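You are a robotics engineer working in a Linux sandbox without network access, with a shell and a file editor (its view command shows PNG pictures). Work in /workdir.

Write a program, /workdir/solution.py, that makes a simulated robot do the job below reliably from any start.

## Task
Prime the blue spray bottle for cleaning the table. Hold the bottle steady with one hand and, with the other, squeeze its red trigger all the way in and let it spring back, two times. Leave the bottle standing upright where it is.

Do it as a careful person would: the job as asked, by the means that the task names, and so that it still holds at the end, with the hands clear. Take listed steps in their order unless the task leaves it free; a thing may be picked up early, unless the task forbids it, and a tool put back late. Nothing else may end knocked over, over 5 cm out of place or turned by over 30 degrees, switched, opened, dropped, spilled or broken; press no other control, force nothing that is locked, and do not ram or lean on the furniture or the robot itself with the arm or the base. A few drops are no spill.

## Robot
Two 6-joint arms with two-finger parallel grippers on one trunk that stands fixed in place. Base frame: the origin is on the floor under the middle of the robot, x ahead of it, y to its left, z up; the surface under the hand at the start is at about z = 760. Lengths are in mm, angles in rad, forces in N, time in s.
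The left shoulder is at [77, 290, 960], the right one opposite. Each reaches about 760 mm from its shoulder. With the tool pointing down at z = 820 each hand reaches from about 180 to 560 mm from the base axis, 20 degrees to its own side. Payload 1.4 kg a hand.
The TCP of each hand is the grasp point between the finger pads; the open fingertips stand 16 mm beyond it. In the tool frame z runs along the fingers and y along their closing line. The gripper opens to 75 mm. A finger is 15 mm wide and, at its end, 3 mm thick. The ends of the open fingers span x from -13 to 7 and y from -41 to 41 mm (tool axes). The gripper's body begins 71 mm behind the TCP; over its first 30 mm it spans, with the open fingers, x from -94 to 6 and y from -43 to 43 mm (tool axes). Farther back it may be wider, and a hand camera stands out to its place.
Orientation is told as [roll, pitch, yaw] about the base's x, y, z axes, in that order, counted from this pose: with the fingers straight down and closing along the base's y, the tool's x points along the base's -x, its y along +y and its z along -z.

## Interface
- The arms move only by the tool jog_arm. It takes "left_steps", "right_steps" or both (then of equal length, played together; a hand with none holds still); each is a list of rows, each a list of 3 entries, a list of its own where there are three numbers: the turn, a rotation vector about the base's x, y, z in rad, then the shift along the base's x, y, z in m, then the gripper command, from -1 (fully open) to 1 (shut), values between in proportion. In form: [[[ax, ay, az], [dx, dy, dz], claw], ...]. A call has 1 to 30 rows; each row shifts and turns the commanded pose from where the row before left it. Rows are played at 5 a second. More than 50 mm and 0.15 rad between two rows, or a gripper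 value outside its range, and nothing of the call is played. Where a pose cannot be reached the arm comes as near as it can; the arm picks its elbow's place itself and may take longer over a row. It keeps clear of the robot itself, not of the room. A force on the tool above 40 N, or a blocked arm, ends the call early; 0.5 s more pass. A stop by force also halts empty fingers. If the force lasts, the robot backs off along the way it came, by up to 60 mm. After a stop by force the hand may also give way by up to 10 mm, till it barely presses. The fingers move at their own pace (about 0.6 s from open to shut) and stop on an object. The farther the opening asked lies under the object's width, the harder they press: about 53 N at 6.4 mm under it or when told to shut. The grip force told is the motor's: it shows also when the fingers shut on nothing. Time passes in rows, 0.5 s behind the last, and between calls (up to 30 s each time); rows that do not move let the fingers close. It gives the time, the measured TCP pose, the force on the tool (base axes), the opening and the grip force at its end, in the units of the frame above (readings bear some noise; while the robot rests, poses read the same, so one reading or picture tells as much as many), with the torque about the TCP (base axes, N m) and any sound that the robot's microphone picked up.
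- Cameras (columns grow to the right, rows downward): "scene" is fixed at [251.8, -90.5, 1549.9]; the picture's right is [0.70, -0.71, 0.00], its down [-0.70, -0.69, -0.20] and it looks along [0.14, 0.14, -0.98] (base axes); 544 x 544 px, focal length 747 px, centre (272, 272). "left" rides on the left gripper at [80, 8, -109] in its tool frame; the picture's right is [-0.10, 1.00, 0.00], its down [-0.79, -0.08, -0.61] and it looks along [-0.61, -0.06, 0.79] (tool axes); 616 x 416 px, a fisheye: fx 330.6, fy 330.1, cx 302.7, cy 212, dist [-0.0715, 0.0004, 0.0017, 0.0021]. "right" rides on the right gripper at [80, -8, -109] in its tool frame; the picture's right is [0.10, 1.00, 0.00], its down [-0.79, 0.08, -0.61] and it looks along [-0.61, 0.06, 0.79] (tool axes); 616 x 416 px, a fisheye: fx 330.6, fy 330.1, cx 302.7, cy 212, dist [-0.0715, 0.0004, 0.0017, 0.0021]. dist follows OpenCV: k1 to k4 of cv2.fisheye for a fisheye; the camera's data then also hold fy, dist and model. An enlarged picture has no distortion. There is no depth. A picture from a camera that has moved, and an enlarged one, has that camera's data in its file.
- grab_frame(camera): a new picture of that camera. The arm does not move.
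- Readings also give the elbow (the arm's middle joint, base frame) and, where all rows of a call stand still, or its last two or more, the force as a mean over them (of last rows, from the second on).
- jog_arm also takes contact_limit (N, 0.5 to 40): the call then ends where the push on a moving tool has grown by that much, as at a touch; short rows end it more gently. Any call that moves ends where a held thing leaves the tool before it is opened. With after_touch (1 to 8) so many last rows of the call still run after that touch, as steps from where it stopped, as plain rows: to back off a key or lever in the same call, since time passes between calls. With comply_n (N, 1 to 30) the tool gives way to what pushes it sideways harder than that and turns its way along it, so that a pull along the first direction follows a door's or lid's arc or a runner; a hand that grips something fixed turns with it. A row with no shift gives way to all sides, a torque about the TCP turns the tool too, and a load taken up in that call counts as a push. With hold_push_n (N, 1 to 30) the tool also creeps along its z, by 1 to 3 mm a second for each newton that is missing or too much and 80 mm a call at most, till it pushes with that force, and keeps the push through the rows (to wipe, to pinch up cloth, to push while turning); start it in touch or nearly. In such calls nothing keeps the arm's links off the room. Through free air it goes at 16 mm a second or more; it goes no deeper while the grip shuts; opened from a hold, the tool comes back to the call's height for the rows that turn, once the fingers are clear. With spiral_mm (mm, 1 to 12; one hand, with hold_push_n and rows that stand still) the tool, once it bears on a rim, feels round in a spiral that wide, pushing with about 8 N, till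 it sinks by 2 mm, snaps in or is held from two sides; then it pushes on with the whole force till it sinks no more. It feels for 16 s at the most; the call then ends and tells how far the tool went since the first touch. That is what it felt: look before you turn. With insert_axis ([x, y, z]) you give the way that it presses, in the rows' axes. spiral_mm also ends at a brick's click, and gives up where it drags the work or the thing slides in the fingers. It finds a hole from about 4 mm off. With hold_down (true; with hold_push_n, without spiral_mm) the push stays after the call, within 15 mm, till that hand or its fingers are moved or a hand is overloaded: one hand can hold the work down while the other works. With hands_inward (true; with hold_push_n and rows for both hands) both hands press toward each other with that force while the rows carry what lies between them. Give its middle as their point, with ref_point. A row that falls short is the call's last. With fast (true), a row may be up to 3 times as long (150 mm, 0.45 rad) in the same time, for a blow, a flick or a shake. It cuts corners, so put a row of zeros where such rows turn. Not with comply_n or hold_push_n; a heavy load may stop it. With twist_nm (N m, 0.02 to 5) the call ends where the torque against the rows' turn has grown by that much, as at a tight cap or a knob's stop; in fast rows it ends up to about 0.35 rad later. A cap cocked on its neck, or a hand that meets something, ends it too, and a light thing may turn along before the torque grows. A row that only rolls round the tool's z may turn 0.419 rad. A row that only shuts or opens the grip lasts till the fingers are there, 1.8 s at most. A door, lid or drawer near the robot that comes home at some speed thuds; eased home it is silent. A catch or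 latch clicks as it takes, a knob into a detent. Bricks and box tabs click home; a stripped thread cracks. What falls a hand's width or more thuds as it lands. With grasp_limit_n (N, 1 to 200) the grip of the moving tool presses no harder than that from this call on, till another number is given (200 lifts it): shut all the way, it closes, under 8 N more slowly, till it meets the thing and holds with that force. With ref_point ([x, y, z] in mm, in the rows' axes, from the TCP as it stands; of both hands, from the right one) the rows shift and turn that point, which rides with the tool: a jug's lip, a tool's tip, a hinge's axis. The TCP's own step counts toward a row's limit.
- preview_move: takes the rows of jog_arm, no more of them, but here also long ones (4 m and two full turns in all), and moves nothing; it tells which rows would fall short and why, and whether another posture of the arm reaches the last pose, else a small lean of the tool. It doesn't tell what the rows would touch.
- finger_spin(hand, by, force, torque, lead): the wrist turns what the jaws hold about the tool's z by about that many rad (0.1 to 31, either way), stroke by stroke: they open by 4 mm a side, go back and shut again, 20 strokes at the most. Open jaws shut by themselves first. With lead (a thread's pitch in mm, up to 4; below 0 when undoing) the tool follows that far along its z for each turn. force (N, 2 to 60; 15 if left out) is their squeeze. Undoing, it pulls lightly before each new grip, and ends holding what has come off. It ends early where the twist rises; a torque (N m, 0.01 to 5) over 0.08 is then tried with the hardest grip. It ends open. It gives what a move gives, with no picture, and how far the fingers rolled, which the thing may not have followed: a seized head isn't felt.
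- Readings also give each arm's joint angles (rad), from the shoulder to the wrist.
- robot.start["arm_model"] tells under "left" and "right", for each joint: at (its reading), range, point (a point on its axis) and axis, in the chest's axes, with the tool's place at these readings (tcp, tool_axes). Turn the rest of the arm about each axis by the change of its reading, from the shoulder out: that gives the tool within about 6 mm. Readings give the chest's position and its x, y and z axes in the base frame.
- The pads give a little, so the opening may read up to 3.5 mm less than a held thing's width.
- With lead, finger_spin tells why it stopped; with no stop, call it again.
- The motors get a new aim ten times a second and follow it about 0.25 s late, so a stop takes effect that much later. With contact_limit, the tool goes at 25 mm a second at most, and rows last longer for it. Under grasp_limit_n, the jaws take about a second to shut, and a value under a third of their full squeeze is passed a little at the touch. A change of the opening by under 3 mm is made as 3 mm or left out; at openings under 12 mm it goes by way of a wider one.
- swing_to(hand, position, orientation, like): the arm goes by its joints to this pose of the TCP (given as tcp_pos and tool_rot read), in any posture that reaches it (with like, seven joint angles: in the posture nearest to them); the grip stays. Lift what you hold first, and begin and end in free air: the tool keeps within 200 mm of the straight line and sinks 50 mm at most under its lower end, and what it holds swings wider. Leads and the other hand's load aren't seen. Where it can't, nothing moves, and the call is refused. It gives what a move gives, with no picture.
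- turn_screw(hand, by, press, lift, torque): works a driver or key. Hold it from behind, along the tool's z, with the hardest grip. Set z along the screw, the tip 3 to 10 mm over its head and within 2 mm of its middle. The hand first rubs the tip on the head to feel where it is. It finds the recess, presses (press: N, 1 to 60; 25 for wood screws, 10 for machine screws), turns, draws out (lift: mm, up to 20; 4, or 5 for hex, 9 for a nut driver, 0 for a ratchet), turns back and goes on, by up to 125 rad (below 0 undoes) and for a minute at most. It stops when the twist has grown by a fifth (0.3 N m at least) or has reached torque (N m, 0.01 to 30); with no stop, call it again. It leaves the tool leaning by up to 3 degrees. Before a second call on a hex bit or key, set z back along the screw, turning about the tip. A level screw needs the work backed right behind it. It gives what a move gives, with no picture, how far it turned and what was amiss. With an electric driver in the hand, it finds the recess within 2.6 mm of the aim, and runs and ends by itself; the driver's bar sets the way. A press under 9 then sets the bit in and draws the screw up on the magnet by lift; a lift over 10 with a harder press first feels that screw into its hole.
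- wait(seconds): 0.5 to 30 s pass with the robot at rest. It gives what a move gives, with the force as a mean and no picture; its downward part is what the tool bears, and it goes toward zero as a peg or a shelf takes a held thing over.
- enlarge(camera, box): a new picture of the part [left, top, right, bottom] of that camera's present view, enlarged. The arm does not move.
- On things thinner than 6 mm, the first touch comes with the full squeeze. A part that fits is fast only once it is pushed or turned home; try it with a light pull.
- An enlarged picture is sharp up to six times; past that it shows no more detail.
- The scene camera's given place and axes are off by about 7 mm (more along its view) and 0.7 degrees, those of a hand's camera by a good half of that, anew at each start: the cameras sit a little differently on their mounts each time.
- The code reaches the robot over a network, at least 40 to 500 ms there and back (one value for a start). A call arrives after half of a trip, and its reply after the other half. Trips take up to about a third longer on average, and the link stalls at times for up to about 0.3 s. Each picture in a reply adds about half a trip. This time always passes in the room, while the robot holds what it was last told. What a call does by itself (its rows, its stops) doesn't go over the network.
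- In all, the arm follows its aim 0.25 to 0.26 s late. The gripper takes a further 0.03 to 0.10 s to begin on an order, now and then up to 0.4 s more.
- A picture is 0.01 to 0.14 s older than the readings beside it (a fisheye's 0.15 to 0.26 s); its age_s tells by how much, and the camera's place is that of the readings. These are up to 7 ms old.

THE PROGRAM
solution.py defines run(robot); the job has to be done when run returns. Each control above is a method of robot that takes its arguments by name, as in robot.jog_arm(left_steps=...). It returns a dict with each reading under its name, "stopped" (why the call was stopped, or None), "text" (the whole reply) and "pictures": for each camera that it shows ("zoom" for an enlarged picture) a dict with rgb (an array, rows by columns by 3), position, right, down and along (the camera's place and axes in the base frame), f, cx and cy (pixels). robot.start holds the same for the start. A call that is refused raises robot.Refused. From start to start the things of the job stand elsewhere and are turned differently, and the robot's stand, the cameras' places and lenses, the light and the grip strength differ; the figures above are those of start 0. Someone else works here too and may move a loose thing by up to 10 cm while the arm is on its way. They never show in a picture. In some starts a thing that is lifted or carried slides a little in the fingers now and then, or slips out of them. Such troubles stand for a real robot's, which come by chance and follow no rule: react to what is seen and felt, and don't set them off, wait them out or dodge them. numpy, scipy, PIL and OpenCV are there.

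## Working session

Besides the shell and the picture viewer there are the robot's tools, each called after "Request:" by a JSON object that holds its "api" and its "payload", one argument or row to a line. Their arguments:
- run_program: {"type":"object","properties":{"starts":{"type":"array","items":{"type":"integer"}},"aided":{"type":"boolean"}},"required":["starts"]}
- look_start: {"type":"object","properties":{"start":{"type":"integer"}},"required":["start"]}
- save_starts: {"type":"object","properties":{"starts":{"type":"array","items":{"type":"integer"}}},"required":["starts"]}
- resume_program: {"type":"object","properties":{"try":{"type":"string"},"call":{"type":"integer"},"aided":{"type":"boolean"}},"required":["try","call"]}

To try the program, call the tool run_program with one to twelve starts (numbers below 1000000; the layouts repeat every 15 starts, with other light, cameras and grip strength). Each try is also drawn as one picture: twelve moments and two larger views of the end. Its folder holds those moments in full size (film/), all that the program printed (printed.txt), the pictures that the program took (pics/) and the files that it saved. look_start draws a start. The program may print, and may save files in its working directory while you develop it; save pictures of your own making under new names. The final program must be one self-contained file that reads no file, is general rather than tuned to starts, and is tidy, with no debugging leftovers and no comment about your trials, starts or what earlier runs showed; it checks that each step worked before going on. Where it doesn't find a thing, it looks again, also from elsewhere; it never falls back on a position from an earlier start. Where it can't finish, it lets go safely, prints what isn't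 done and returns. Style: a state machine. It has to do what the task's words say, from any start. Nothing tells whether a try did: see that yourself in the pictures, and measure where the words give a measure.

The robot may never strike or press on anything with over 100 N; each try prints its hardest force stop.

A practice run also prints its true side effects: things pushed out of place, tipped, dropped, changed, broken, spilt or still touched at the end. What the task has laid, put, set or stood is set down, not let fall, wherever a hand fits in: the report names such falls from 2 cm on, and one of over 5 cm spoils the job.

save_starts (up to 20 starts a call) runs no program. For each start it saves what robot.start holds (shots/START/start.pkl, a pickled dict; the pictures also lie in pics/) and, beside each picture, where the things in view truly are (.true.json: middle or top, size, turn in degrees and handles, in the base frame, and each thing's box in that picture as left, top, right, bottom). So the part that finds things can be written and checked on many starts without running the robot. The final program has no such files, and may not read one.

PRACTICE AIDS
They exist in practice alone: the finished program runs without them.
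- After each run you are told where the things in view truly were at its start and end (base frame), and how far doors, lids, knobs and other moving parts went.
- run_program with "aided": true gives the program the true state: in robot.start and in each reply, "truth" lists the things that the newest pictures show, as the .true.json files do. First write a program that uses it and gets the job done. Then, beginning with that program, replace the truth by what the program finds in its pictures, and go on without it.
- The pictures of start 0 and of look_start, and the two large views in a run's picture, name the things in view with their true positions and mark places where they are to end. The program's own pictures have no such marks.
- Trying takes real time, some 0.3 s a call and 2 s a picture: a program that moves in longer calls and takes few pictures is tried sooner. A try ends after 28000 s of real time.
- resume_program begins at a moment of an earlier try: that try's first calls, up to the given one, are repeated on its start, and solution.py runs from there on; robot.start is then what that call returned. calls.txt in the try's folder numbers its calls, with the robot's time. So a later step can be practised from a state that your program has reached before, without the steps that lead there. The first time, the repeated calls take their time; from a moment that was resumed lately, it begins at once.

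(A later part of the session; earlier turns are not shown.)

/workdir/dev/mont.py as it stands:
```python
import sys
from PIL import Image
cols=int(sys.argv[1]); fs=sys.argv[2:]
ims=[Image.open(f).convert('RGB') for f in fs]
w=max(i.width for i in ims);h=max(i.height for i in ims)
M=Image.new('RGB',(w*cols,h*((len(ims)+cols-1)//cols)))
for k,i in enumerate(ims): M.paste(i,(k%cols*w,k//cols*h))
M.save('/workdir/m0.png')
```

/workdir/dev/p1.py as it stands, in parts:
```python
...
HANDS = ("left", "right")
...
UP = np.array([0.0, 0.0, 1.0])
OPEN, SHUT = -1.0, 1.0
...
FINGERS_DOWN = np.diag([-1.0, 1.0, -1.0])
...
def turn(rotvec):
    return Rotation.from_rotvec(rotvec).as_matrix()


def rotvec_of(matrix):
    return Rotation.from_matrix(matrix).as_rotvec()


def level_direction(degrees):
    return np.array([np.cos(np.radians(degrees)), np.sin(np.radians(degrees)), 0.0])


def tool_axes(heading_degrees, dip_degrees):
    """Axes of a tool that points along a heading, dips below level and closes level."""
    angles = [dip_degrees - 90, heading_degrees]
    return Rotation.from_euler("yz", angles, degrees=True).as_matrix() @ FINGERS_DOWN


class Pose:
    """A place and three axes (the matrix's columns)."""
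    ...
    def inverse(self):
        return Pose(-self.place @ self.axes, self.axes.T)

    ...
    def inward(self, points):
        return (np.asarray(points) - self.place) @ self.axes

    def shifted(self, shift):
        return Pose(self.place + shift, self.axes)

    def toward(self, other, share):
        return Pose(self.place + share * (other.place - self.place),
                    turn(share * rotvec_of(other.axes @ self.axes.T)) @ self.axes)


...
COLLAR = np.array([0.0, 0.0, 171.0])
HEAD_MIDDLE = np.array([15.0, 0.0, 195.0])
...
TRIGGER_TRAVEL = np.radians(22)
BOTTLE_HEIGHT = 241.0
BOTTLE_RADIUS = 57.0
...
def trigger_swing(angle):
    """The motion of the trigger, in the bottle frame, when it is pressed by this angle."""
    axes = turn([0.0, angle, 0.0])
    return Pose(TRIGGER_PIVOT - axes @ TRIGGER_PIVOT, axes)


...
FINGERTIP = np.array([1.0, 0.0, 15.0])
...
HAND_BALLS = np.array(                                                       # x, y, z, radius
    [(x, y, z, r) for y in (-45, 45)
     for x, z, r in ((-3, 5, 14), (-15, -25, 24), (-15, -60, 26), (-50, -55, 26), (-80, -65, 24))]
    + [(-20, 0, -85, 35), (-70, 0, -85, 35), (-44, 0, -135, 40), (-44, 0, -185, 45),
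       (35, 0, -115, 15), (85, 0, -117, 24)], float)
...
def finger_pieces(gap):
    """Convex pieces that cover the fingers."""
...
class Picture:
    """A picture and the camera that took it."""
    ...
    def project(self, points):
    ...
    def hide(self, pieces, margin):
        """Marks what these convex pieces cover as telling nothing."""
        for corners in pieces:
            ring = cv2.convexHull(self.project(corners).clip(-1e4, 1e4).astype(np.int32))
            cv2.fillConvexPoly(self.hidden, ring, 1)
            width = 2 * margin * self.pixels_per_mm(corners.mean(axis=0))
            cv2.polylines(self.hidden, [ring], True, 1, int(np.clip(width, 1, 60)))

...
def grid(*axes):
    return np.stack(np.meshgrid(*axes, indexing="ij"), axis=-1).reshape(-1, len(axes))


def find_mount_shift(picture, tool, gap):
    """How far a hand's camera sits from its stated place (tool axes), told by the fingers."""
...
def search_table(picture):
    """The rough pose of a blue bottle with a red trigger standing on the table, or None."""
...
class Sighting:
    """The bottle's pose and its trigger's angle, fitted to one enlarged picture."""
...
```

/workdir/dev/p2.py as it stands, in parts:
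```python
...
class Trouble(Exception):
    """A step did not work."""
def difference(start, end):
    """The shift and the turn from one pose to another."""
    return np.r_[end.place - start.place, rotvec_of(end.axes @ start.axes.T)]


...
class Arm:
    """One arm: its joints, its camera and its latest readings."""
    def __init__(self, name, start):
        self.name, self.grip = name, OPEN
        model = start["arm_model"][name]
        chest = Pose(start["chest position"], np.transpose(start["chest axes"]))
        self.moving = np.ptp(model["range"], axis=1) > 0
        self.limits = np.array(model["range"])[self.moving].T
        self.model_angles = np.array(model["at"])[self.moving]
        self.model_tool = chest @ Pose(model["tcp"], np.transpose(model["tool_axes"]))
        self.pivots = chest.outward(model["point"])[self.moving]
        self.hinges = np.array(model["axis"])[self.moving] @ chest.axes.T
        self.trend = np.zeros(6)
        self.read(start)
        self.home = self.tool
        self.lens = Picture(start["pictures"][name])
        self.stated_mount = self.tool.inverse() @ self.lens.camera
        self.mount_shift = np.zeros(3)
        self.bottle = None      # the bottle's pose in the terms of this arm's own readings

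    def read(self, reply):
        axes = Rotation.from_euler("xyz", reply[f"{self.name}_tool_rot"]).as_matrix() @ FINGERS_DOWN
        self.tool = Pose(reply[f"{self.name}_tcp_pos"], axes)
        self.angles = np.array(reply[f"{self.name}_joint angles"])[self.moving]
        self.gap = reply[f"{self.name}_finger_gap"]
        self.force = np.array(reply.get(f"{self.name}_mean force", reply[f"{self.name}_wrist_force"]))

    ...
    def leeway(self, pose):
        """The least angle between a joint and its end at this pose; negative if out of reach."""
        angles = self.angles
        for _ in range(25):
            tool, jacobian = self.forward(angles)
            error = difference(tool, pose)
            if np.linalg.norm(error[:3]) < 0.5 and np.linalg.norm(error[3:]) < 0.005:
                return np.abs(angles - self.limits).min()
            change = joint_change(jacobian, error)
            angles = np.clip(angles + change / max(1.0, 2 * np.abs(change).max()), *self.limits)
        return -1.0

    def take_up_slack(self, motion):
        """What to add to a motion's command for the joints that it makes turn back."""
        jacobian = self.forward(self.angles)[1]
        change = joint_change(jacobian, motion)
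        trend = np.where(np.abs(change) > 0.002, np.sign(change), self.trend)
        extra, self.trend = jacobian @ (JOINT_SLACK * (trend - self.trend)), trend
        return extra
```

```bash
cd /workdir/dev; cat > p3.py <<'E'


class Rig:
    """The robot's two arms and three cameras."""

    def __init__(self, robot):
        self.robot = robot
        self.arms = [Arm(name, robot.start) for name in HANDS]
        self.scene_lens = Picture(robot.start["pictures"]["scene"])

    @staticmethod
    def rows(arm, motions):
        return [[motion[3:].tolist(), (motion[:3] / 1000).tolist(), arm.grip] for motion in motions]

    def play(self, motions, **options):
        """Plays each arm's rows of shift and turn, then lets the arms come to rest."""
        rows = {f"{arm.name}_steps": self.rows(arm, [*steps, np.zeros(6), np.zeros(6)])
                for arm, steps in motions.items()}
        for first in range(0, max(map(len, rows.values())), 30):
            reply = self.robot.jog_arm(**{key: value[first:first + 30] for key, value in rows.items()},
                                       **options)
            for arm in self.arms:
                arm.read(reply)
            if reply["stopped"]:
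                raise Trouble(f"a move was stopped ({reply['stopped']})")
            if any("out of reach" in key for key in reply):
                raise Trouble("a pose was out of reach")

    def follow(self, routes, pace):
        """Moves the arms together through their lists of poses, by `pace` mm a row at most."""
        motions = {arm: [] for arm in routes}
        legs = [[difference(a, b) for a, b in zip([arm.tool, *route], route)] for arm, route in routes.items()]
        for leg in zip(*legs):
            count = 1 + int(max(max(np.linalg.norm(part[:3]) / pace, np.linalg.norm(part[3:]) / 0.1)
                                for part in leg))
            for arm, part in zip(routes, leg):
                motions[arm] += [part / count] * count
        for (arm, steps), parts in zip(motions.items(), legs):
            steps[-1] = steps[-1] + arm.take_up_slack(parts[-1])
        self.play(motions)

    def settle(self, arm, pose, tolerance, pace=10.0):
        """Brings the tool's reading to this pose."""
        for _ in range(5):
            self.follow({arm: [pose]}, pace)
            if np.linalg.norm(arm.tool.place - pose.place) < tolerance:
                break

    def set_grip(self, arm, grip, **options):
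        arm.grip = grip
        self.play({arm: [np.zeros(6)] * 3}, **options)

    def allows(self, arm, route):
        """Whether the robot says that it can follow this route."""
        motions = [difference(a, b) for a, b in zip([arm.tool, *route], route)]
        reply = self.robot.preview_move(**{f"{arm.name}_steps": self.rows(arm, motions)})
        return not any("fall short" in key for key in reply)

    def calibrate(self, arm, picture):
        shift, contrast = find_mount_shift(picture, arm.tool, arm.gap)
        if contrast > 0.4:
            arm.mount_shift = shift
        return contrast > 0.4

    def close_up(self, name, lens, point, radius):
        """An enlarged picture of a ball about this point."""
        rim = point + radius * grid([-1, 0, 1], [-1, 0, 1]) @ lens.camera.axes.T[:2]
        low, high = np.clip([lens.project(rim[1::2]).min(axis=0), lens.project(rim[1::2]).max(axis=0)],
                            0, lens.size)
        side = int(np.clip((high - low).max(), 60, lens.size.min()))
        corner = np.clip((low + high - side) / 2, 0, lens.size - side).astype(int)
        reply = self.robot.enlarge(camera=name, box=[*corner.tolist(), *(corner + side).tolist()])
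        return Picture(reply["pictures"]["zoom"])

    def scene_view(self, bottle, search):
        return self.close_up("scene", self.scene_lens, bottle.outward(HEAD_MIDDLE), 55 + search)

    def hand_view(self, arm, search):
        """A close-up of the bottle's head from a hand, with the camera put at its true place."""
        arm.lens.camera = arm.tool.shifted(arm.tool.axes @ arm.mount_shift) @ arm.stated_mount
        picture = self.close_up(arm.name, arm.lens, arm.bottle.outward(HEAD_MIDDLE), 55 + search)
        picture.camera = picture.camera.shifted(arm.tool.axes @ arm.mount_shift)
        picture.hide([arm.tool.outward(piece) for piece in finger_pieces(arm.gap)], 1.5)
        return picture


# ---------------------------------------------------------------- where the hands go
# Headings are in degrees in the bottle frame: at 0 a tool points the way the nozzle does.

HOLD_HEIGHT = 135.0                             # on the shoulder; lower down the body is too wide
HOLD_SHORT = 6.0                                # keeps the fingers' roots off the head
HOLD_APPROACH = ((100, 30), (55, 12), (25, 9))  # distance short of the hold, and height over it
PUSH_APPROACH = (75, 35)                        # distance of the fingertips from the trigger
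TRIGGER_SPOT = np.array([52.5, 0.0, 175.0])
DIPS = (4, 6, 8, 10, 12, 15, 18, 22, 26, 32)


def hold_pose(heading, dip, short=0.0, lift=0.0):
    place = (HOLD_HEIGHT + lift) * UP - (HOLD_SHORT + short) * level_direction(heading)
    return Pose(place, tool_axes(heading, dip))


def push_pose(heading, dip, short=0.0, depth=0.0):
    """The pose with the fingertips short of the trigger, or this deep along its stroke."""
    stroke = trigger_swing(TRIGGER_TRAVEL).outward(TRIGGER_SPOT) - TRIGGER_SPOT
    axes = tool_axes(heading, dip)
    tip = TRIGGER_SPOT + depth * stroke / np.linalg.norm(stroke) - short * level_direction(heading)
    return Pose(tip - axes @ FINGERTIP, axes)


def least_dip(arm, pose_at, leeway):
    """The flattest dip at which the arm reaches pose_at(dip), a pose in the bottle frame."""
    return next((dip for dip in DIPS if arm.leeway(arm.bottle @ pose_at(dip)) > leeway), None)


def crowding(poses, bottle):
    """How far a hand at these poses comes into the room wanted round the bottle and over the table."""
    balls = np.array([pose.outward(HAND_BALLS[:, :3]) for pose in poses])
    seen = bottle.inward(balls)
    aside = np.linalg.norm(seen[..., :2], axis=-1) - BOTTLE_RADIUS
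    above = seen[..., 2] - BOTTLE_HEIGHT
    apart = np.where((aside > 0) & (above > 0), np.hypot(aside, above), np.maximum(aside, above))
    room = np.minimum(apart, seen[..., 2]) - HAND_BALLS[:, 3]
    return np.maximum(35 - room.min(axis=1), 0)


def routes_to(arm, goal, bottle):
    """Routes from the arm's pose to the goal, those that keep best clear of the bottle first."""
    def away(pose, by, lift):
        outward = (pose.place - bottle.place) * [1, 1, 0]
        return pose.shifted(by * outward / np.linalg.norm(outward) + lift * UP)

    scored = []
    for first, second, lift in product((0, 40), (0, 35, 70), (0, 50, 100)):
        route = [away(arm.tool, first, lift / 2), away(arm.tool.toward(goal, 0.55), second, lift), goal]
        poses = [a.toward(b, share) for a, b in zip([arm.tool, *route], route)
                 for share in (0.25, 0.5, 0.75, 1.0)]
        if all(arm.leeway(pose) > 0.02 for pose in poses[1::2]):
            cost = (crowding(poses, bottle) ** 2).sum() + first + second + lift
            scored.append((cost, len(scored), route))
    return [route for _, _, route in sorted(scored)]
E
cat > p4.py <<'E'


# ---------------------------------------------------------------- the job

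class Job:
    def __init__(self, robot):
        self.robot, self.rig = robot, Rig(robot)
        self.bottle = self.holder = self.pusher = None
        self.hold_heading = self.push_heading = None

    def calibrate(self):
        for arm in self.rig.arms:
            self.rig.calibrate(arm, Picture(self.robot.start["pictures"][arm.name]))

    def locate(self):
        rough = search_table(Picture(self.robot.grab_frame(camera="scene")["pictures"]["scene"]))
        sighting = Sighting(self.rig.scene_view(rough, 25), rough, 20, np.array([0.005, 0.005, 0.2]), False)
        self.bottle = sighting.bottle if sighting.sound else rough
        for arm in self.rig.arms:
            arm.bottle = self.bottle

    def hold_options(self, arm, side):
        natural = self.bottle.inward(self.bottle.place * 2 - arm.pivots[0])
        natural = np.degrees(np.arctan2(natural[1], natural[0]))
        options = []
        for heading in side * np.arange(25, 101, 5):
            dips = [least_dip(arm, lambda dip: hold_pose(heading, dip, *offset), 0.1)
                    for offset in ((0, 0), *HOLD_APPROACH)]
            if None not in dips and dips[0] <= 12:
                cost = (abs(heading - natural) + 0.5 * abs(abs(heading) - 65) + 4 * dips[0] + sum(dips[1:]))
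                options.append((cost, heading, hold_pose(heading, dips[1], *HOLD_APPROACH[0])))
        return sorted(options, key=lambda option: option[0])

    def push_options(self, arm, side):
        options = []
        for heading in side * np.array([150, 155, 160, 165, 195, 200]):
            dips = [least_dip(arm, lambda dip: push_pose(heading, dip, *offset), 0.15)
                    for offset in ((0, 30), (PUSH_APPROACH[0], 0))]
            if None not in dips and dips[0] <= 15:
                cost = 2 * abs(abs(heading) - 160) + 4 * dips[0] + dips[1]
                options.append((cost, heading, push_pose(heading, dips[1], PUSH_APPROACH[0])))
        return sorted(options, key=lambda option: option[0])

    def first_allowed(self, arm, options):
        for _, heading, pose in options:
            for route in routes_to(arm, self.bottle @ pose, self.bottle)[:3]:
                if self.rig.allows(arm, route):
                    return heading, route
        raise Trouble(f"the {arm.name} hand has no way to the bottle")

    def stage(self):
        left, right = self.rig.arms
        plans = [(holder, pusher, self.hold_options(holder, side), self.push_options(pusher, side))
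                 for holder, pusher, side in ((left, right, 1), (right, left, -1))]
        plans = [plan for plan in plans if plan[2] and plan[3]]
        self.holder, self.pusher, holds, pushes = min(plans, key=lambda plan: plan[2][0][0] + plan[3][0][0])
        self.hold_heading, hold_route = self.first_allowed(self.holder, holds)
        self.push_heading, push_route = self.first_allowed(self.pusher, pushes)
        self.rig.follow({self.holder: hold_route, self.pusher: push_route}, 25.0)

    def look(self, arm, search, pressed=False):
        sighting = Sighting(self.rig.hand_view(arm, search), arm.bottle, search, np.full(3, 0.06), pressed)
        if not sighting.sound:
            raise Trouble(f"the {arm.name} hand's camera does not see the bottle")
        moved = np.linalg.norm(sighting.bottle.outward(COLLAR) - arm.bottle.outward(COLLAR))
        arm.bottle = sighting.bottle
        return moved

    def approach(self):
        arm = self.holder
        self.look(arm, 45)
        for offset in (*HOLD_APPROACH[1:], (0, 8), (0, 0)):
            dip = least_dip(arm, lambda dip: hold_pose(self.hold_heading, dip, *offset), 0.04)
            self.rig.settle(arm, arm.bottle @ hold_pose(self.hold_heading, dip, *offset), 2.0)
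            self.look(arm, 15)

    def grip(self):
        self.rig.set_grip(self.holder, SHUT)
        self.look(self.holder, 15)

    def aim(self):
        arm = self.pusher
        self.look(arm, 45)
        for short in PUSH_APPROACH[1:]:
            dip = least_dip(arm, lambda dip: push_pose(self.push_heading, dip, short), 0.06)
            self.rig.settle(arm, arm.bottle @ push_pose(self.push_heading, dip, short), 3.0)
            self.look(arm, 15)
        self.rig.set_grip(arm, SHUT)
        self.push_dip = max(least_dip(arm, lambda dip: push_pose(self.push_heading, dip, 0, depth), 0.06)
                            for depth in (-10, 30))
        self.rig.settle(arm, arm.bottle @ push_pose(self.push_heading, self.push_dip, 0, -10), 1.5)
        self.look(arm, 8)
E
cat > dbg.py <<'E'


# ---- development only
import pickle
np.set_printoptions(precision=1, suppress=True, linewidth=220)
LOG=[]
class Spy:
    def __init__(s,r): s.r=r; s.start=r.start; s.Refused=r.Refused; s.truth=r.start.get('truth'); s.n=0; s.t=0
    def __getattr__(s,k):
        f=getattr(s.r,k)
        def g(**a):
            r=f(**a); s.n+=1; s.t=r.get('time',s.t)
            if r.get('truth'): s.truth=r['truth']
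            LOG.append((k,a,r)); return r
        return g
def TR(spy):
    if not spy.truth: return ''
    T={t['name']:t for t in spy.truth}
    return ' '.join(f"{k[-6:]}={T[k].get('centre')}{'/%s'%T[k]['now'] if 'now' in T[k] else ''}" for k in('spray bottle','spray head','trigger') if k in T)
_S=Sighting.__init__
def S2(s,picture,guess,*a):
    _S(s,picture,guess,*a)
    print(f'   #{SPY.n} see d={s.bottle.outward(COLLAR)-guess.outward(COLLAR)} collar={s.bottle.outward(COLLAR)} rot={np.degrees(rotvec_of(s.bottle.axes@turn([0,0,np.pi/2])))} ang={np.degrees(s.angle):.1f} m={s.match:.2f} n={s.length}/{s.trigger_length}')
Sighting.__init__=S2
_F=Rig.follow
def F2(s,routes,pace,*a,**k):
    try: _F(s,routes,pace,*a,**k)
    finally:
        for arm,r in routes.items():
            e=difference(r[-1],arm.tool);print(f'   #{SPY.n} t={SPY.t} {arm.name} at {arm.tool.place} err {e[:3]} {np.degrees(e[3:])} F {arm.force} gap {arm.gap}')
Rig.follow=F2
E
cat > exp1.py <<'E'
def run(robot):
    global SPY
    SPY=Spy(robot); j=Job(SPY); rig=j.rig
    try:
        for st in (j.calibrate,j.locate,j.stage,j.approach,j.grip,j.aim):
            print(st.__name__); st(); print(TR(SPY),j.hold_heading,j.push_heading,[a.gap for a in rig.arms])
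        H,P=j.holder,j.pusher; held=H.tool
        def views():
            Sighting(rig.scene_view(j.bottle,15),j.bottle,15,np.array([.02,.02,.1]),True)
            print(TR(SPY))
            for a in(H,P): Sighting(rig.hand_view(a,10),a.bottle,10,np.full(3,.03),True)
        for d in (-4,0,4,8,12,16,20,24,28,10,-12):
            print('depth',d)
            rig.follow({P:[P.bottle@push_pose(j.push_heading,j.push_dip,0,d)],H:[held]},10); views()
        rig.follow({P:[P.bottle@push_pose(j.push_heading,j.push_dip,60)]},15)
        rig.set_grip(H,OPEN); views()
        dip=least_dip(H,lambda dip:hold_pose(j.hold_heading,dip,100,30),.04)
        rig.follow({H:[H.tool.shifted(9*UP),H.bottle@hold_pose(j.hold_heading,dip,100,30)]},15); views()
    except Trouble as e: print('TROUBLE',e)
    finally: pickle.dump((SPY.start,LOG),open('log.pkl','wb'))
E
cat p1.py p2.py p3.py p4.py dbg.py exp1.py > ../solution.py; python3 -c "
import ast;ast.parse(open('../solution.py').read())"
```

```text
(no output)
```

Request:
{"api": "run_program", "payload": {
  "starts": [0],
  "aided": true
}}

```text
start 0: the program ran to its end; ended at 33 s after 20 calls; force stops 0; side effects: spray bottle is still touched; spray bottle/cap is still touched; picture: runs/007_start0/film.png
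truly, at the start (base frame, mm): spray bottle middle [450.0, 5.0, 848.0], turned 90.0 degrees; trigger middle [450.0, -35.0, 951.0], turned to -0.0 degrees (shut 0.0, open 22.0); nozzle middle [450.0, -42.0, 990.0], turned to 0.0 degrees (shut 0.0, open 90.0); spray head middle [450.0, 7.0, 885.0], turned 90.0 degrees; microfibre cloth middle [628.0, -201.0, 775.0], its own corners [[572.0, -138.0, 768.0], [569.0, -147.0, 774.0], [561.0, -149.0, 780.0], [577.0, -137.0, 785.0]], 28% lying open; tray middle [663.0, -235.0, 772.0], turned -90.0 degrees
truly, at the end (base frame, mm): spray bottle middle [455.0, 5.0, 848.0], turned 93.0 degrees; trigger middle [458.0, -36.0, 951.0], turned to -0.0 degrees (shut 0.0, open 22.0); spray head middle [455.0, 7.0, 885.0], turned 93.0 degrees; nozzle middle [459.0, -42.0, 991.0], turned to 0.0 degrees (shut 0.0, open 90.0); microfibre cloth middle [628.0, -201.0, 775.0], its own corners [[572.0, -138.0, 768.0], [569.0, -147.0, 774.0], [561.0, -149.0, 780.0], [577.0, -137.0, 785.0]], 28% lying open; tray middle [663.0, -235.0, 772.0], turned -90.0 degrees; flower bunch middle [861.0, 81.0, 899.0], turned -90.0 degrees; vase middle [864.0, 79.0, 823.0], turned -90.0 degrees
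truly, parts that move: trigger turns from 0 (shut) to 22 (open) degrees: -0 at the start, -0 to -0 on the way, -0 at the end; nozzle turns from 0 (shut) to 90 (open) degrees: 0 at the start, 0 to 0 on the way, 0 at the end
calibrate
bottle=[450.0, 5.0, 848.0] y head=[450.0, 7.0, 885.0] rigger=[450.0, -35.0, 951.0]/-0.0 None None [75.0, 75.0]
locate
   #2 see d=[ 2.3 -1.7  2.9] collar=[454.3   2.3 933.9] rot=[-0.1  0.1  0.2] ang=0.0 m=0.97 n=130/41
bottle=[450.0, 5.0, 848.0] y head=[450.0, 7.0, 885.0] rigger=[450.0, -35.0, 951.0]/-0.0 None None [75.0, 75.0]
stage
   #5 t=15.5 left at [366.6  62.4 930.4] err [-0.6 -0.4  2.5] [-0.4 -0.4 -0.8] F [-0.3 -1.2  3.6] gap 75.0
   #5 t=15.5 right at [ 424.2 -135.8  942.1] err [ 0.1 -1.1  2. ] [ 0.3 -0.7  0.2] F [-0.8  0.6  1.9] gap 75.0
bottle=[450.0, 5.0, 848.0] y head=[450.0, 7.0, 885.0] rigger=[450.0, -35.0, 951.0]/-0.0 55 160 [75.0, 75.0]
approach
   #6 see d=[  7.4   1.4 -33.3] collar=[461.7   3.7 900.6] rot=[ 1.2  4.4 -2.2] ang=0.0 m=0.98 n=163/77
   #7 t=18.6 left at [414.8  41.4 881.8] err [3.3 0.4 0.6] [-0.3 -0.2 -0.1] F [-3.   1.3  2.5] gap 75.0
   #8 t=19.9 left at [409.6  41.3 875.7] err [-1.9  0.3 -5.5] [0.7 0.9 0.2] F [ 2.3 -0.8 -4. ] gap 75.0
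   #9 t=21.1 left at [411.6  41.5 882.5] err [0.1 0.5 1.3] [-0.1  0.1 -0.3] F [ 1.1 -1.7 -4.3] gap 75.0
   #10 see d=[3.7 1.2 3.8] collar=[465.4   4.9 904.4] rot=[ 0.7  4.5 -1.7] ang=0.0 m=0.97 n=148/70
   #11 t=23.5 left at [437.9  21.9 882.7] err [-0.6 -1.9  3. ] [-0.1 -0.7 -0.1] F [-2.2  2.4  2.2] gap 75.0
   #12 t=24.8 left at [440.2  24.7 879.4] err [ 1.7  0.9 -0.3] [-0.1  0.   0.3] F [-2.3  0.7  2.6] gap 75.0
   #13 see d=[1.1 1.2 2.2] collar=[466.5   6.1 906.6] rot=[ 0.6  4.7 -1.7] ang=0.0 m=0.96 n=135/61
   #14 t=26.9 left at [459.1  11.9 879. ] err [-0.3  1.9 -0.2] [-0.1 -0.1  0.3] F [-2.8  1.5  2.4] gap 75.0
   #15 see d=[ 1.1 -0.1  2.5] collar=[467.6   6.  909.1] rot=[ 0.6  4.9 -2.2] ang=0.0 m=0.85 n=104/31
   #16 t=28.6 left at [460.6   8.8 876.1] err [ 0.8 -1.2  2.4] [-0.2 -0.2 -0.3] F [-3.4  1.1  2. ] gap 75.0
   #17 t=29.9 left at [461.3  11.  873.8] err [1.5 1.  0.1] [-0.   0.1  0.4] F [-0.  -0.9  2.9] gap 75.0
   #18 see d=[0.7 0.5 0.2] collar=[468.3   6.5 909.4] rot=[ 0.7  5.  -2.2] ang=0.0 m=0.77 n=98/27
bottle=[450.0, 5.0, 848.0] y head=[450.0, 7.0, 885.0] rigger=[450.0, -35.0, 951.0]/-0.0 55 160 [75.0, 75.0]
grip
   #20 see d=[ 28.6 -16.5  25.3] collar=[496.9 -10.  934.7] rot=[-1.2  4.  -7.7] ang=0.0 m=0.38 n=68/6
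TROUBLE the left hand's camera does not see the bottle
```

```bash
cd /workdir; ls runs/007_start0/pics/*.png; python3 dev/mont.py 3 runs/007_start0/pics/*zoom.png; python3 - <<'E'
import pickle
s,L=pickle.load(open('/workdir/runs/007_start0/log.pkl','rb'))
print(L[18][2]['text'])
E
```

```text
runs/007_start0/pics/000_left.png
runs/007_start0/pics/000_right.png
runs/007_start0/pics/000_scene.png
runs/007_start0/pics/001_scene.png
runs/007_start0/pics/002_zoom.png
runs/007_start0/pics/008_zoom.png
runs/007_start0/pics/013_zoom.png
runs/007_start0/pics/016_zoom.png
runs/007_start0/pics/019_zoom.png
runs/007_start0/pics/022_zoom.png
runs/007_start0/pics/025_zoom.png
time: 32.3
left_tcp_pos: [467.7, 9.1, 895.0]
left_tool_rot: [-0.502, -1.494, -0.139]
left_wrist_force: [0.3, 0.0, 2.7]
left_mean force: [-0.76, 0.09, 2.15]
left_ft_torque: [0.13, 0.01, 0.04]
left_finger_gap: 34.7
left_grasp_force: 53.2
left_joint angles: [0.604, 0.555, 0.0, 2.398, -1.314, 1.534, 0.035]
left_elbow: [191.1, 209.0, 1183.9]
right_tcp_pos: [424.2, -136.3, 941.4]
right_tool_rot: [-0.098, -1.508, 1.323]
right_wrist_force: [0.2, -0.5, 1.3]
right_mean force: [-0.45, 0.57, 1.64]
right_ft_torque: [0.0, 0.01, -0.05]
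right_finger_gap: 75.0
right_grasp_force: 0.0
right_joint angles: [0.033, 0.271, 0.0, 2.498, -1.03, 0.384, -0.162]
right_elbow: [151.0, -296.9, 1214.0]
left joints allow a turn about the tool's z of: [2.094, -1.92]
chest position: [-0.2, 0.0, 960.0]
chest axes: [[1.0, 0.0, 0.0001], [0.0, 1.0, 0.0], [-0.0001, 0.0, 1.0]]
```

View /workdir/m0.png

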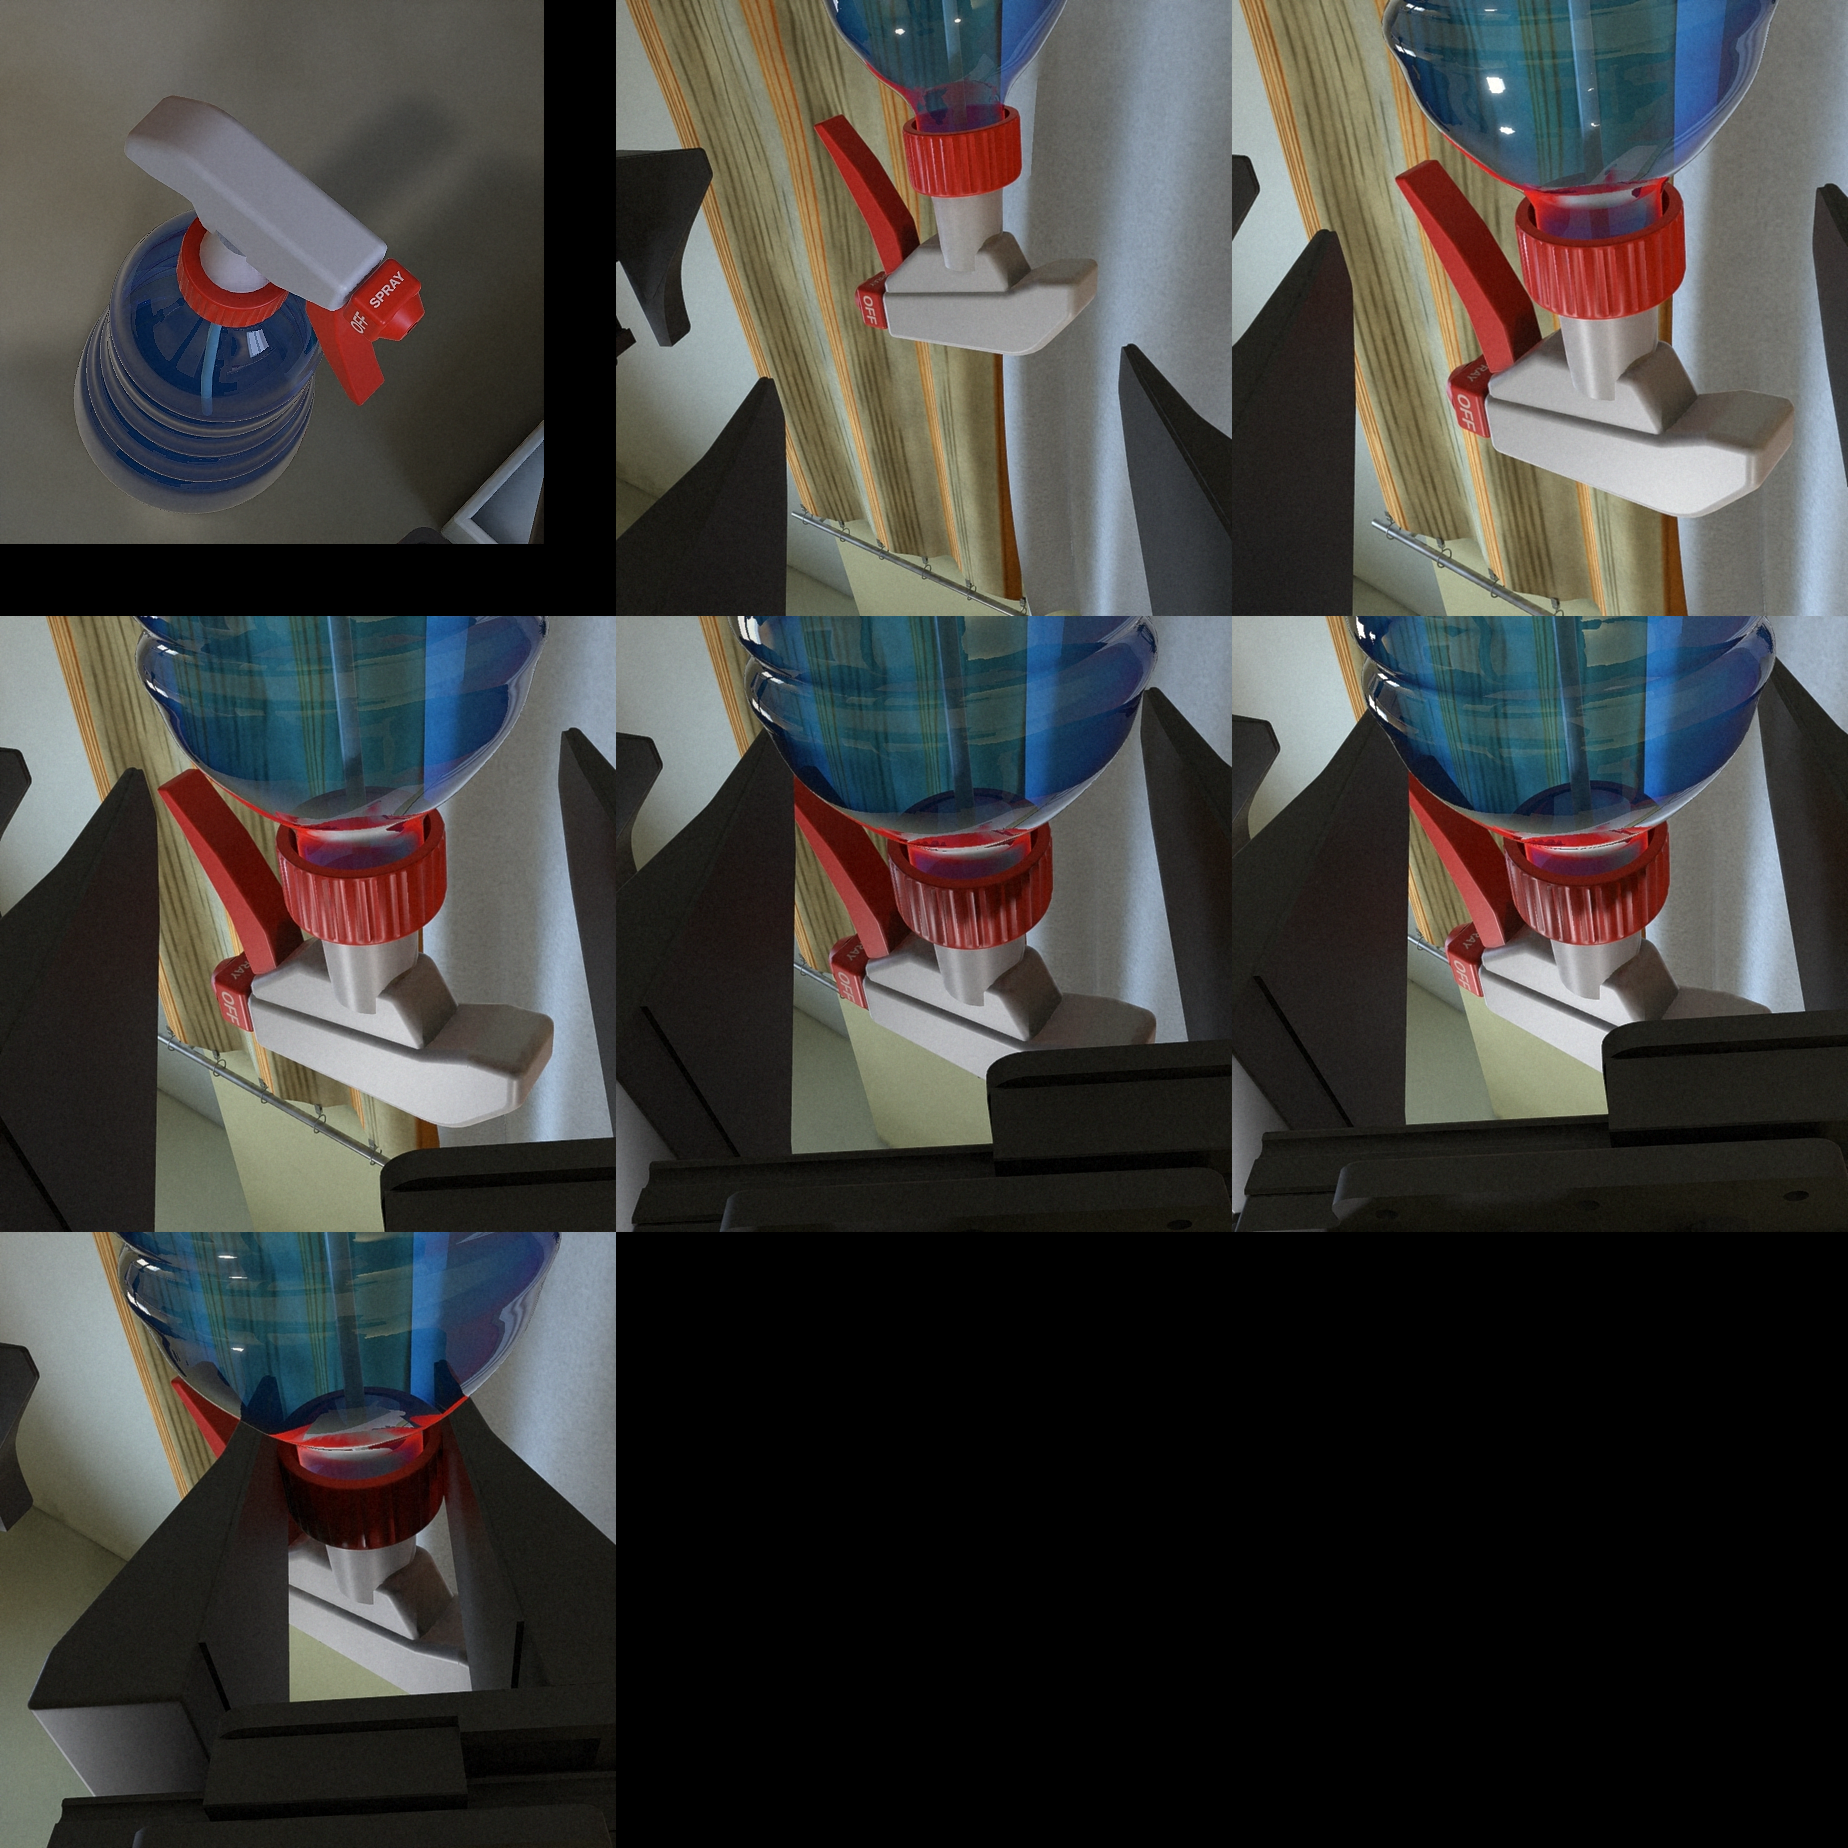

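View /workdir/runs/007_start0/film.png

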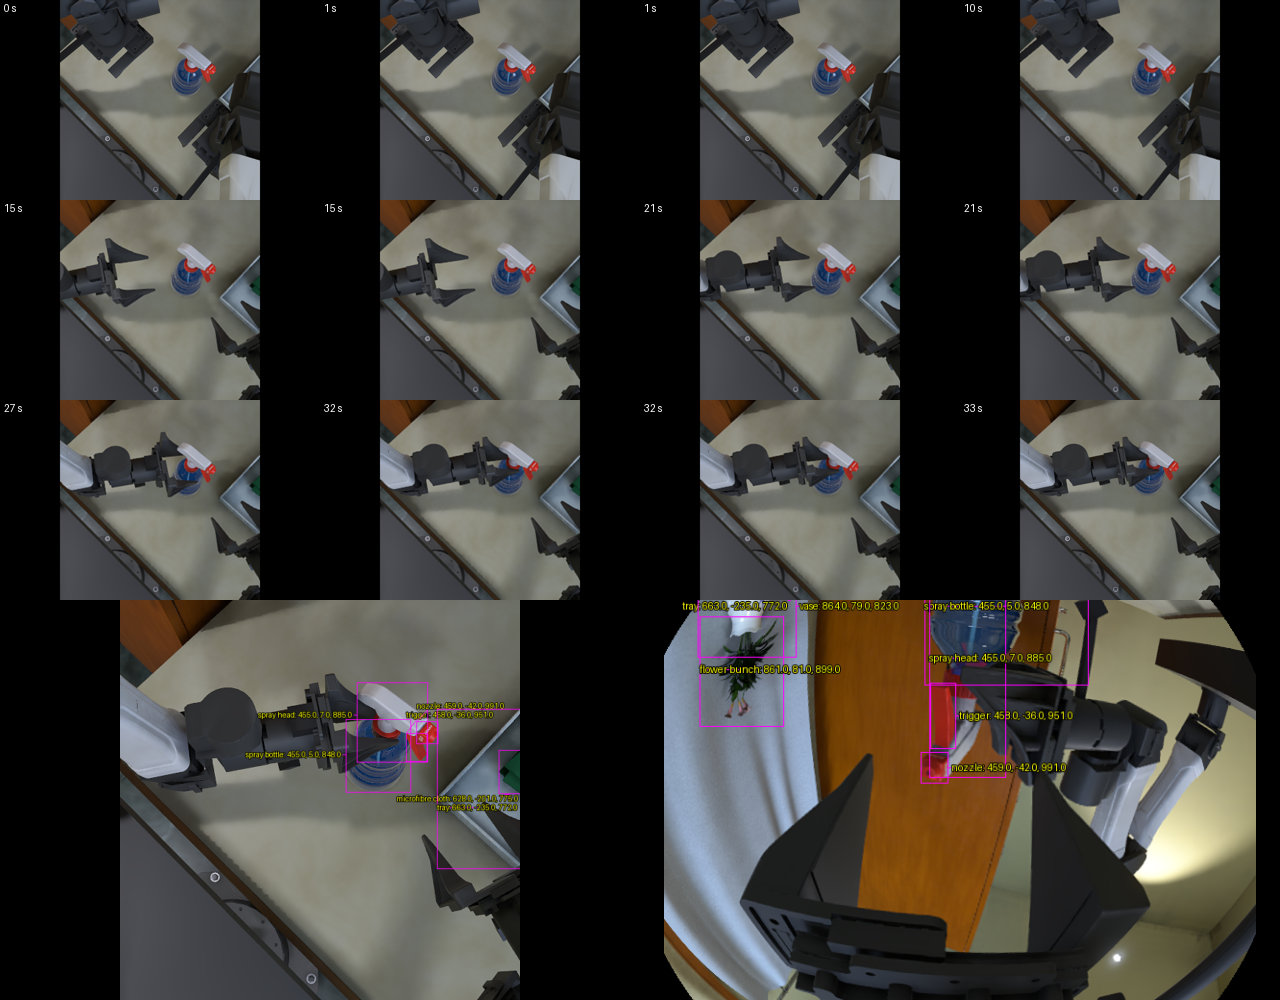

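```bash
cd /workdir/dev; python3 - <<'E'
import json
print([t for t in json.load(open('../shots/0/pics/000_scene.true.json'))['things'] if 'spray' in t['name']])
s=open('p2.py').read()
s=s.replace('''        self.trend = np.zeros(6)
        self.read(start)
        self.home = self.tool
        self.lens = Picture(start["pictures"][name])
        self.stated_mount = self.tool.inverse() @ self.lens.camera
        self.mount_shift = np.zeros(3)
        self.bottle = None      # the bottle's pose in the terms of this arm's own readings

    def read(self, reply):
        axes = Rotation.from_euler("xyz", reply[f"{self.name}_tool_rot"]).as_matrix() @ FINGERS_DOWN
        self.tool = Pose(reply[f"{self.name}_tcp_pos"], axes)
''','''        self.trend = np.zeros(6)    # the way each joint last turned
        self.skew = np.eye(3)       # the turn from the tool's axes as read to its true ones
        self.bottle = None          # where the bottle is by this arm's camera and readings
        self.read(start)
        self.home = self.tool
        self.lens = Picture(start["pictures"][name])
        self.stated_mount = self.mount = self.tool.inverse() @ self.lens.camera

    @property
    def tool(self):
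        return Pose(self.reading.place, self.skew @ self.reading.axes)

    def as_read(self, pose):
        return Pose(pose.place, self.skew.T @ pose.axes)

    def motions(self, route):
        """The shift and turn to command for each leg of a route."""
        poses = [self.reading, *map(self.as_read, route)]
        return [difference(a, b) for a, b in zip(poses, poses[1:])]

    def adopt(self, seen, axes):
        """Takes over the bottle's pose as seen. What parts it from its known axes is the tool's skew."""
        correction, tcp = axes @ seen.axes.T, self.reading.place
        self.skew = correction @ self.skew
        self.bottle = Pose(tcp + correction @ (seen.place - tcp), axes)

    def read(self, reply):
        axes = Rotation.from_euler("xyz", reply[f"{self.name}_tool_rot"]).as_matrix() @ FINGERS_DOWN
        self.reading = Pose(reply[f"{self.name}_tcp_pos"], axes)
''').replace("error = difference(tool, pose)","error = difference(tool, self.as_read(pose))")
open('p2.py','w').write(s)
s=open('p3.py').read()
s=s.replace('''        legs = [[difference(a, b) for a, b in zip([arm.tool, *route], route)] for arm, route in routes.items()]
''','''        legs = [arm.motions(route) for arm, route in routes.items()]
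''').replace('''        motions = [difference(a, b) for a, b in zip([arm.tool, *route], route)]
        reply = self.robot.preview_move(**{f"{arm.name}_steps": self.rows(arm, motions)})
''','''        reply = self.robot.preview_move(**{f"{arm.name}_steps": self.rows(arm, arm.motions(route))})
''').replace("            arm.mount_shift = shift\n","            arm.mount = arm.stated_mount.shifted(shift)\n").replace('''        arm.lens.camera = arm.tool.shifted(arm.tool.axes @ arm.mount_shift) @ arm.stated_mount
''','''        arm.lens.camera = arm.tool @ arm.mount
''').replace('''        picture.camera = picture.camera.shifted(arm.tool.axes @ arm.mount_shift)
''','''        arm.reading = picture.camera @ arm.stated_mount.inverse()
        picture.camera = arm.tool @ arm.mount
''')
open('p3.py','w').write(s)
s=open('p4.py').read()
s=s.replace("        arm.bottle = sighting.bottle\n        return moved","        arm.adopt(sighting.bottle, self.bottle.axes)\n        return moved")
open('p4.py','w').write(s)
E
cat > exp2.py <<'E'
def run(robot):
    global SPY
    SPY=Spy(robot); j=Job(SPY); rig=j.rig
    try:
        for st in (j.calibrate,j.locate,j.stage):
            print(st.__name__); st()
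        H,P=j.holder,j.pusher
        rng=np.random.default_rng(0); c={a:a.tool for a in rig.arms}
        for i in range(30):
            rig.play({a:[np.r_[c[a].place+rng.uniform(-5,5,3)-a.tool.place,difference(a.tool,c[a])[3:]]] for a in rig.arms})
        j.approach()
        for lift in (4,0,-4,-8,-12,-16,-20):
            dip=least_dip(H,lambda dip:hold_pose(j.hold_heading,dip,0,lift),.04)
            rig.settle(H,H.bottle@hold_pose(j.hold_heading,dip,0,lift),1.5)
            a=H.bottle.inward(H.tool.place)
            rig.scene_view(j.bottle,15); print(TR(SPY))
            rig.set_grip(H,SHUT,grasp_limit_n=4); SPY.wait(seconds=1); H.read(SPY.wait(seconds=.5))
            print('PROBE',lift,a,H.bottle.inward(H.tool.place),H.gap,LOG[-1][2]['left_grasp_force'])
            rig.hand_view(H,20)
            rig.set_grip(H,OPEN)
        rig.follow({H:[H.bottle@hold_pose(j.hold_heading,dip,0,9),H.bottle@hold_pose(j.hold_heading,dip+6,100,30)]},10)
    except Trouble as e: print('TROUBLE',e)
    finally: pickle.dump((SPY.start,LOG),open('log.pkl','wb'))
E
cat p1.py p2.py p3.py p4.py dbg.py exp2.py > ../solution.py
```

```text
[{'name': 'spray bottle', 'centre': [450.0, 5.0, 848.0], 'size': [90.0, 88.0, 176.0], 'yaw': 90.0, 'tilt': 0, 'foot_top_z': [760.0, 936.0], 'box': [301, 156, 388, 263]}, {'name': 'spray head', 'centre': [450.0, 7.0, 885.0], 'size': [81.0, 36.0, 232.0], 'yaw': 90.0, 'tilt': 0, 'foot_top_z': [769.0, 1001.0], 'box': [319, 116, 412, 223]}]
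```

Request:
{"api": "run_program", "payload": {
  "starts": [0],
  "aided": true
}}

```text
start 0: the program ran to its end; ended at 167 s after 121 calls; force stops 0; side effects: none; picture: runs/008_start0/film.png
truly, at the start (base frame, mm): spray bottle middle [450.0, 5.0, 848.0], turned 90.0 degrees; trigger middle [450.0, -35.0, 951.0], turned to -0.0 degrees (shut 0.0, open 22.0); nozzle middle [450.0, -42.0, 990.0], turned to 0.0 degrees (shut 0.0, open 90.0); spray head middle [450.0, 7.0, 885.0], turned 90.0 degrees; microfibre cloth middle [628.0, -201.0, 775.0], its own corners [[572.0, -138.0, 768.0], [569.0, -147.0, 774.0], [561.0, -149.0, 780.0], [577.0, -137.0, 785.0]], 28% lying open; tray middle [663.0, -235.0, 772.0], turned -90.0 degrees
truly, at the end (base frame, mm): spray bottle middle [452.0, 7.0, 848.0], turned 88.0 degrees; trigger middle [450.0, -34.0, 951.0], turned to -0.0 degrees (shut 0.0, open 22.0); nozzle middle [450.0, -40.0, 990.0], turned to 0.0 degrees (shut 0.0, open 90.0); spray head middle [452.0, 9.0, 885.0], turned 88.0 degrees; microfibre cloth middle [628.0, -201.0, 775.0], its own corners [[572.0, -138.0, 768.0], [569.0, -147.0, 774.0], [561.0, -149.0, 780.0], [577.0, -137.0, 785.0]], 28% lying open; tray middle [663.0, -235.0, 772.0], turned -90.0 degrees
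truly, parts that move: trigger turns from 0 (shut) to 22 (open) degrees: -0 at the start, -0 to -0 on the way, -0 at the end; nozzle turns from 0 (shut) to 90 (open) degrees: 0 at the start, 0 to 0 on the way, 0 at the end
6] [0.4 0.4 0. ] F [-0.5 -0.5  2.9] gap 75.0
   #76 t=105.7 left at [463.6  11.1 871.7] err [ 1.4  1.3 -0.5] [-0.1  0.2  0. ] F [ 1.  -1.7 -1.6] gap 75.0
   #77 t=107.0 left at [460.6   8.7 871.2] err [-1.6 -1.1 -1. ] [0.1 0.  0.2] F [ 2.   0.2 -1. ] gap 75.0
   #78 t=108.3 left at [462.5  10.1 871. ] err [ 0.3  0.3 -1.2] [0.1 0.2 0.1] F [-1.6 -0.1 -2.9] gap 75.0
bottle=[452.0, 7.0, 848.0] y head=[452.0, 9.0, 885.0] rigger=[450.0, -33.0, 951.0]/-0.0
PROBE -4 [ -3.7  -4.6 129.8] [ -4.6  -3.5 130.3] 63.0 4.3
   #85 t=116.9 left at [461.8   7.8 871.4] err [-0.4 -2.   3.2] [-0.4 -0.7  0.2] F [0.7 0.5 3.2] gap 75.0
   #86 t=118.2 left at [461.7  11.4 865.5] err [-0.5  1.6 -2.7] [0.2 0.5 0.2] F [ 0.4 -1.2  0.4] gap 75.0
   #87 t=119.4 left at [463.4  10.  868.1] err [ 1.2  0.2 -0.1] [-0.2  0.   0.1] F [-2.2  0.8  0.6] gap 75.0
bottle=[452.0, 6.0, 848.0] y head=[452.0, 9.0, 885.0] rigger=[450.0, -34.0, 951.0]/-0.0
PROBE -8 [ -3.6  -3.7 126.9] [ -3.2  -3.3 127.8] 63.1 3.3
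   #94 t=128.1 left at [460.6   6.3 865.6] err [-1.6 -3.5  1.4] [ 0.2 -0.1 -0.6] F [0.4 0.9 3.1] gap 75.0
   #95 t=129.4 left at [464.   11.9 864.6] err [1.8 2.1 0.4] [-0.   0.1  0.5] F [-0.1 -1.2  2.6] gap 75.0
   #96 t=130.6 left at [459.5   7.2 862.5] err [-2.7 -2.6 -1.7] [-0.3 -0.1 -0.4] F [0.4 0.8 2.9] gap 75.0
   #97 t=131.9 left at [462.4  12.7 859.9] err [ 0.2  2.9 -4.3] [0.4 0.5 0.1] F [-1.2 -0.6 -4.3] gap 75.0
   #98 t=133.2 left at [463.2   8.4 866.7] err [ 1.  -1.4  2.5] [ 0.2 -0.5  0. ] F [-0.1  0.9 -2.9] gap 75.0
bottle=[452.0, 6.0, 848.0] y head=[452.0, 8.0, 885.0] rigger=[449.0, -34.0, 951.0]/-0.0
PROBE -12 [ -2.   -3.9 125.5] [ -1.4  -3.7 127. ] 60.6 7.6
   #105 t=143.0 left at [462.8  10.5 861.4] err [0.6 0.7 1.2] [-0.5 -0.1 -0. ] F [-0.6 -0.9  3.6] gap 74.6
bottle=[452.0, 6.0, 848.0] y head=[452.0, 9.0, 885.0] rigger=[450.0, -34.0, 951.0]/-0.0
PROBE -16 [ -4.2  -4.3 120.2] [ -5.   -4.3 119.8] 64.8 3.0
   #112 t=152.2 left at [460.9   8.9 856.7] err [-1.3 -0.9  0.5] [-0.   0.   0.2] F [-2.   2.9  3.7] gap 74.8
   #113 t=153.5 left at [463.5   9.5 858.3] err [ 1.3 -0.3  2.1] [ 0.  -0.3 -0.3] F [-3.1  0.9  1.9] gap 74.8
   #114 t=154.7 left at [461.5  10.1 856.9] err [-0.7  0.3  0.7] [-0.   0.   0.2] F [ 1.  -0.2  2.5] gap 74.8
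bottle=[452.0, 6.0, 848.0] y head=[452.0, 9.0, 885.0] rigger=[450.0, -34.0, 951.0]/-0.0
PROBE -20 [ -3.8  -5.6 115.7] [ -3.7  -5.7 115.3] 61.9 6.8
   #121 t=166.5 left at [380.6  67.6 903. ] err [ 0.5  0.7 -3.3] [ 0.4  0.3 -0.1] F [ 2.  -3.1 -3.4] gap 74.9
```

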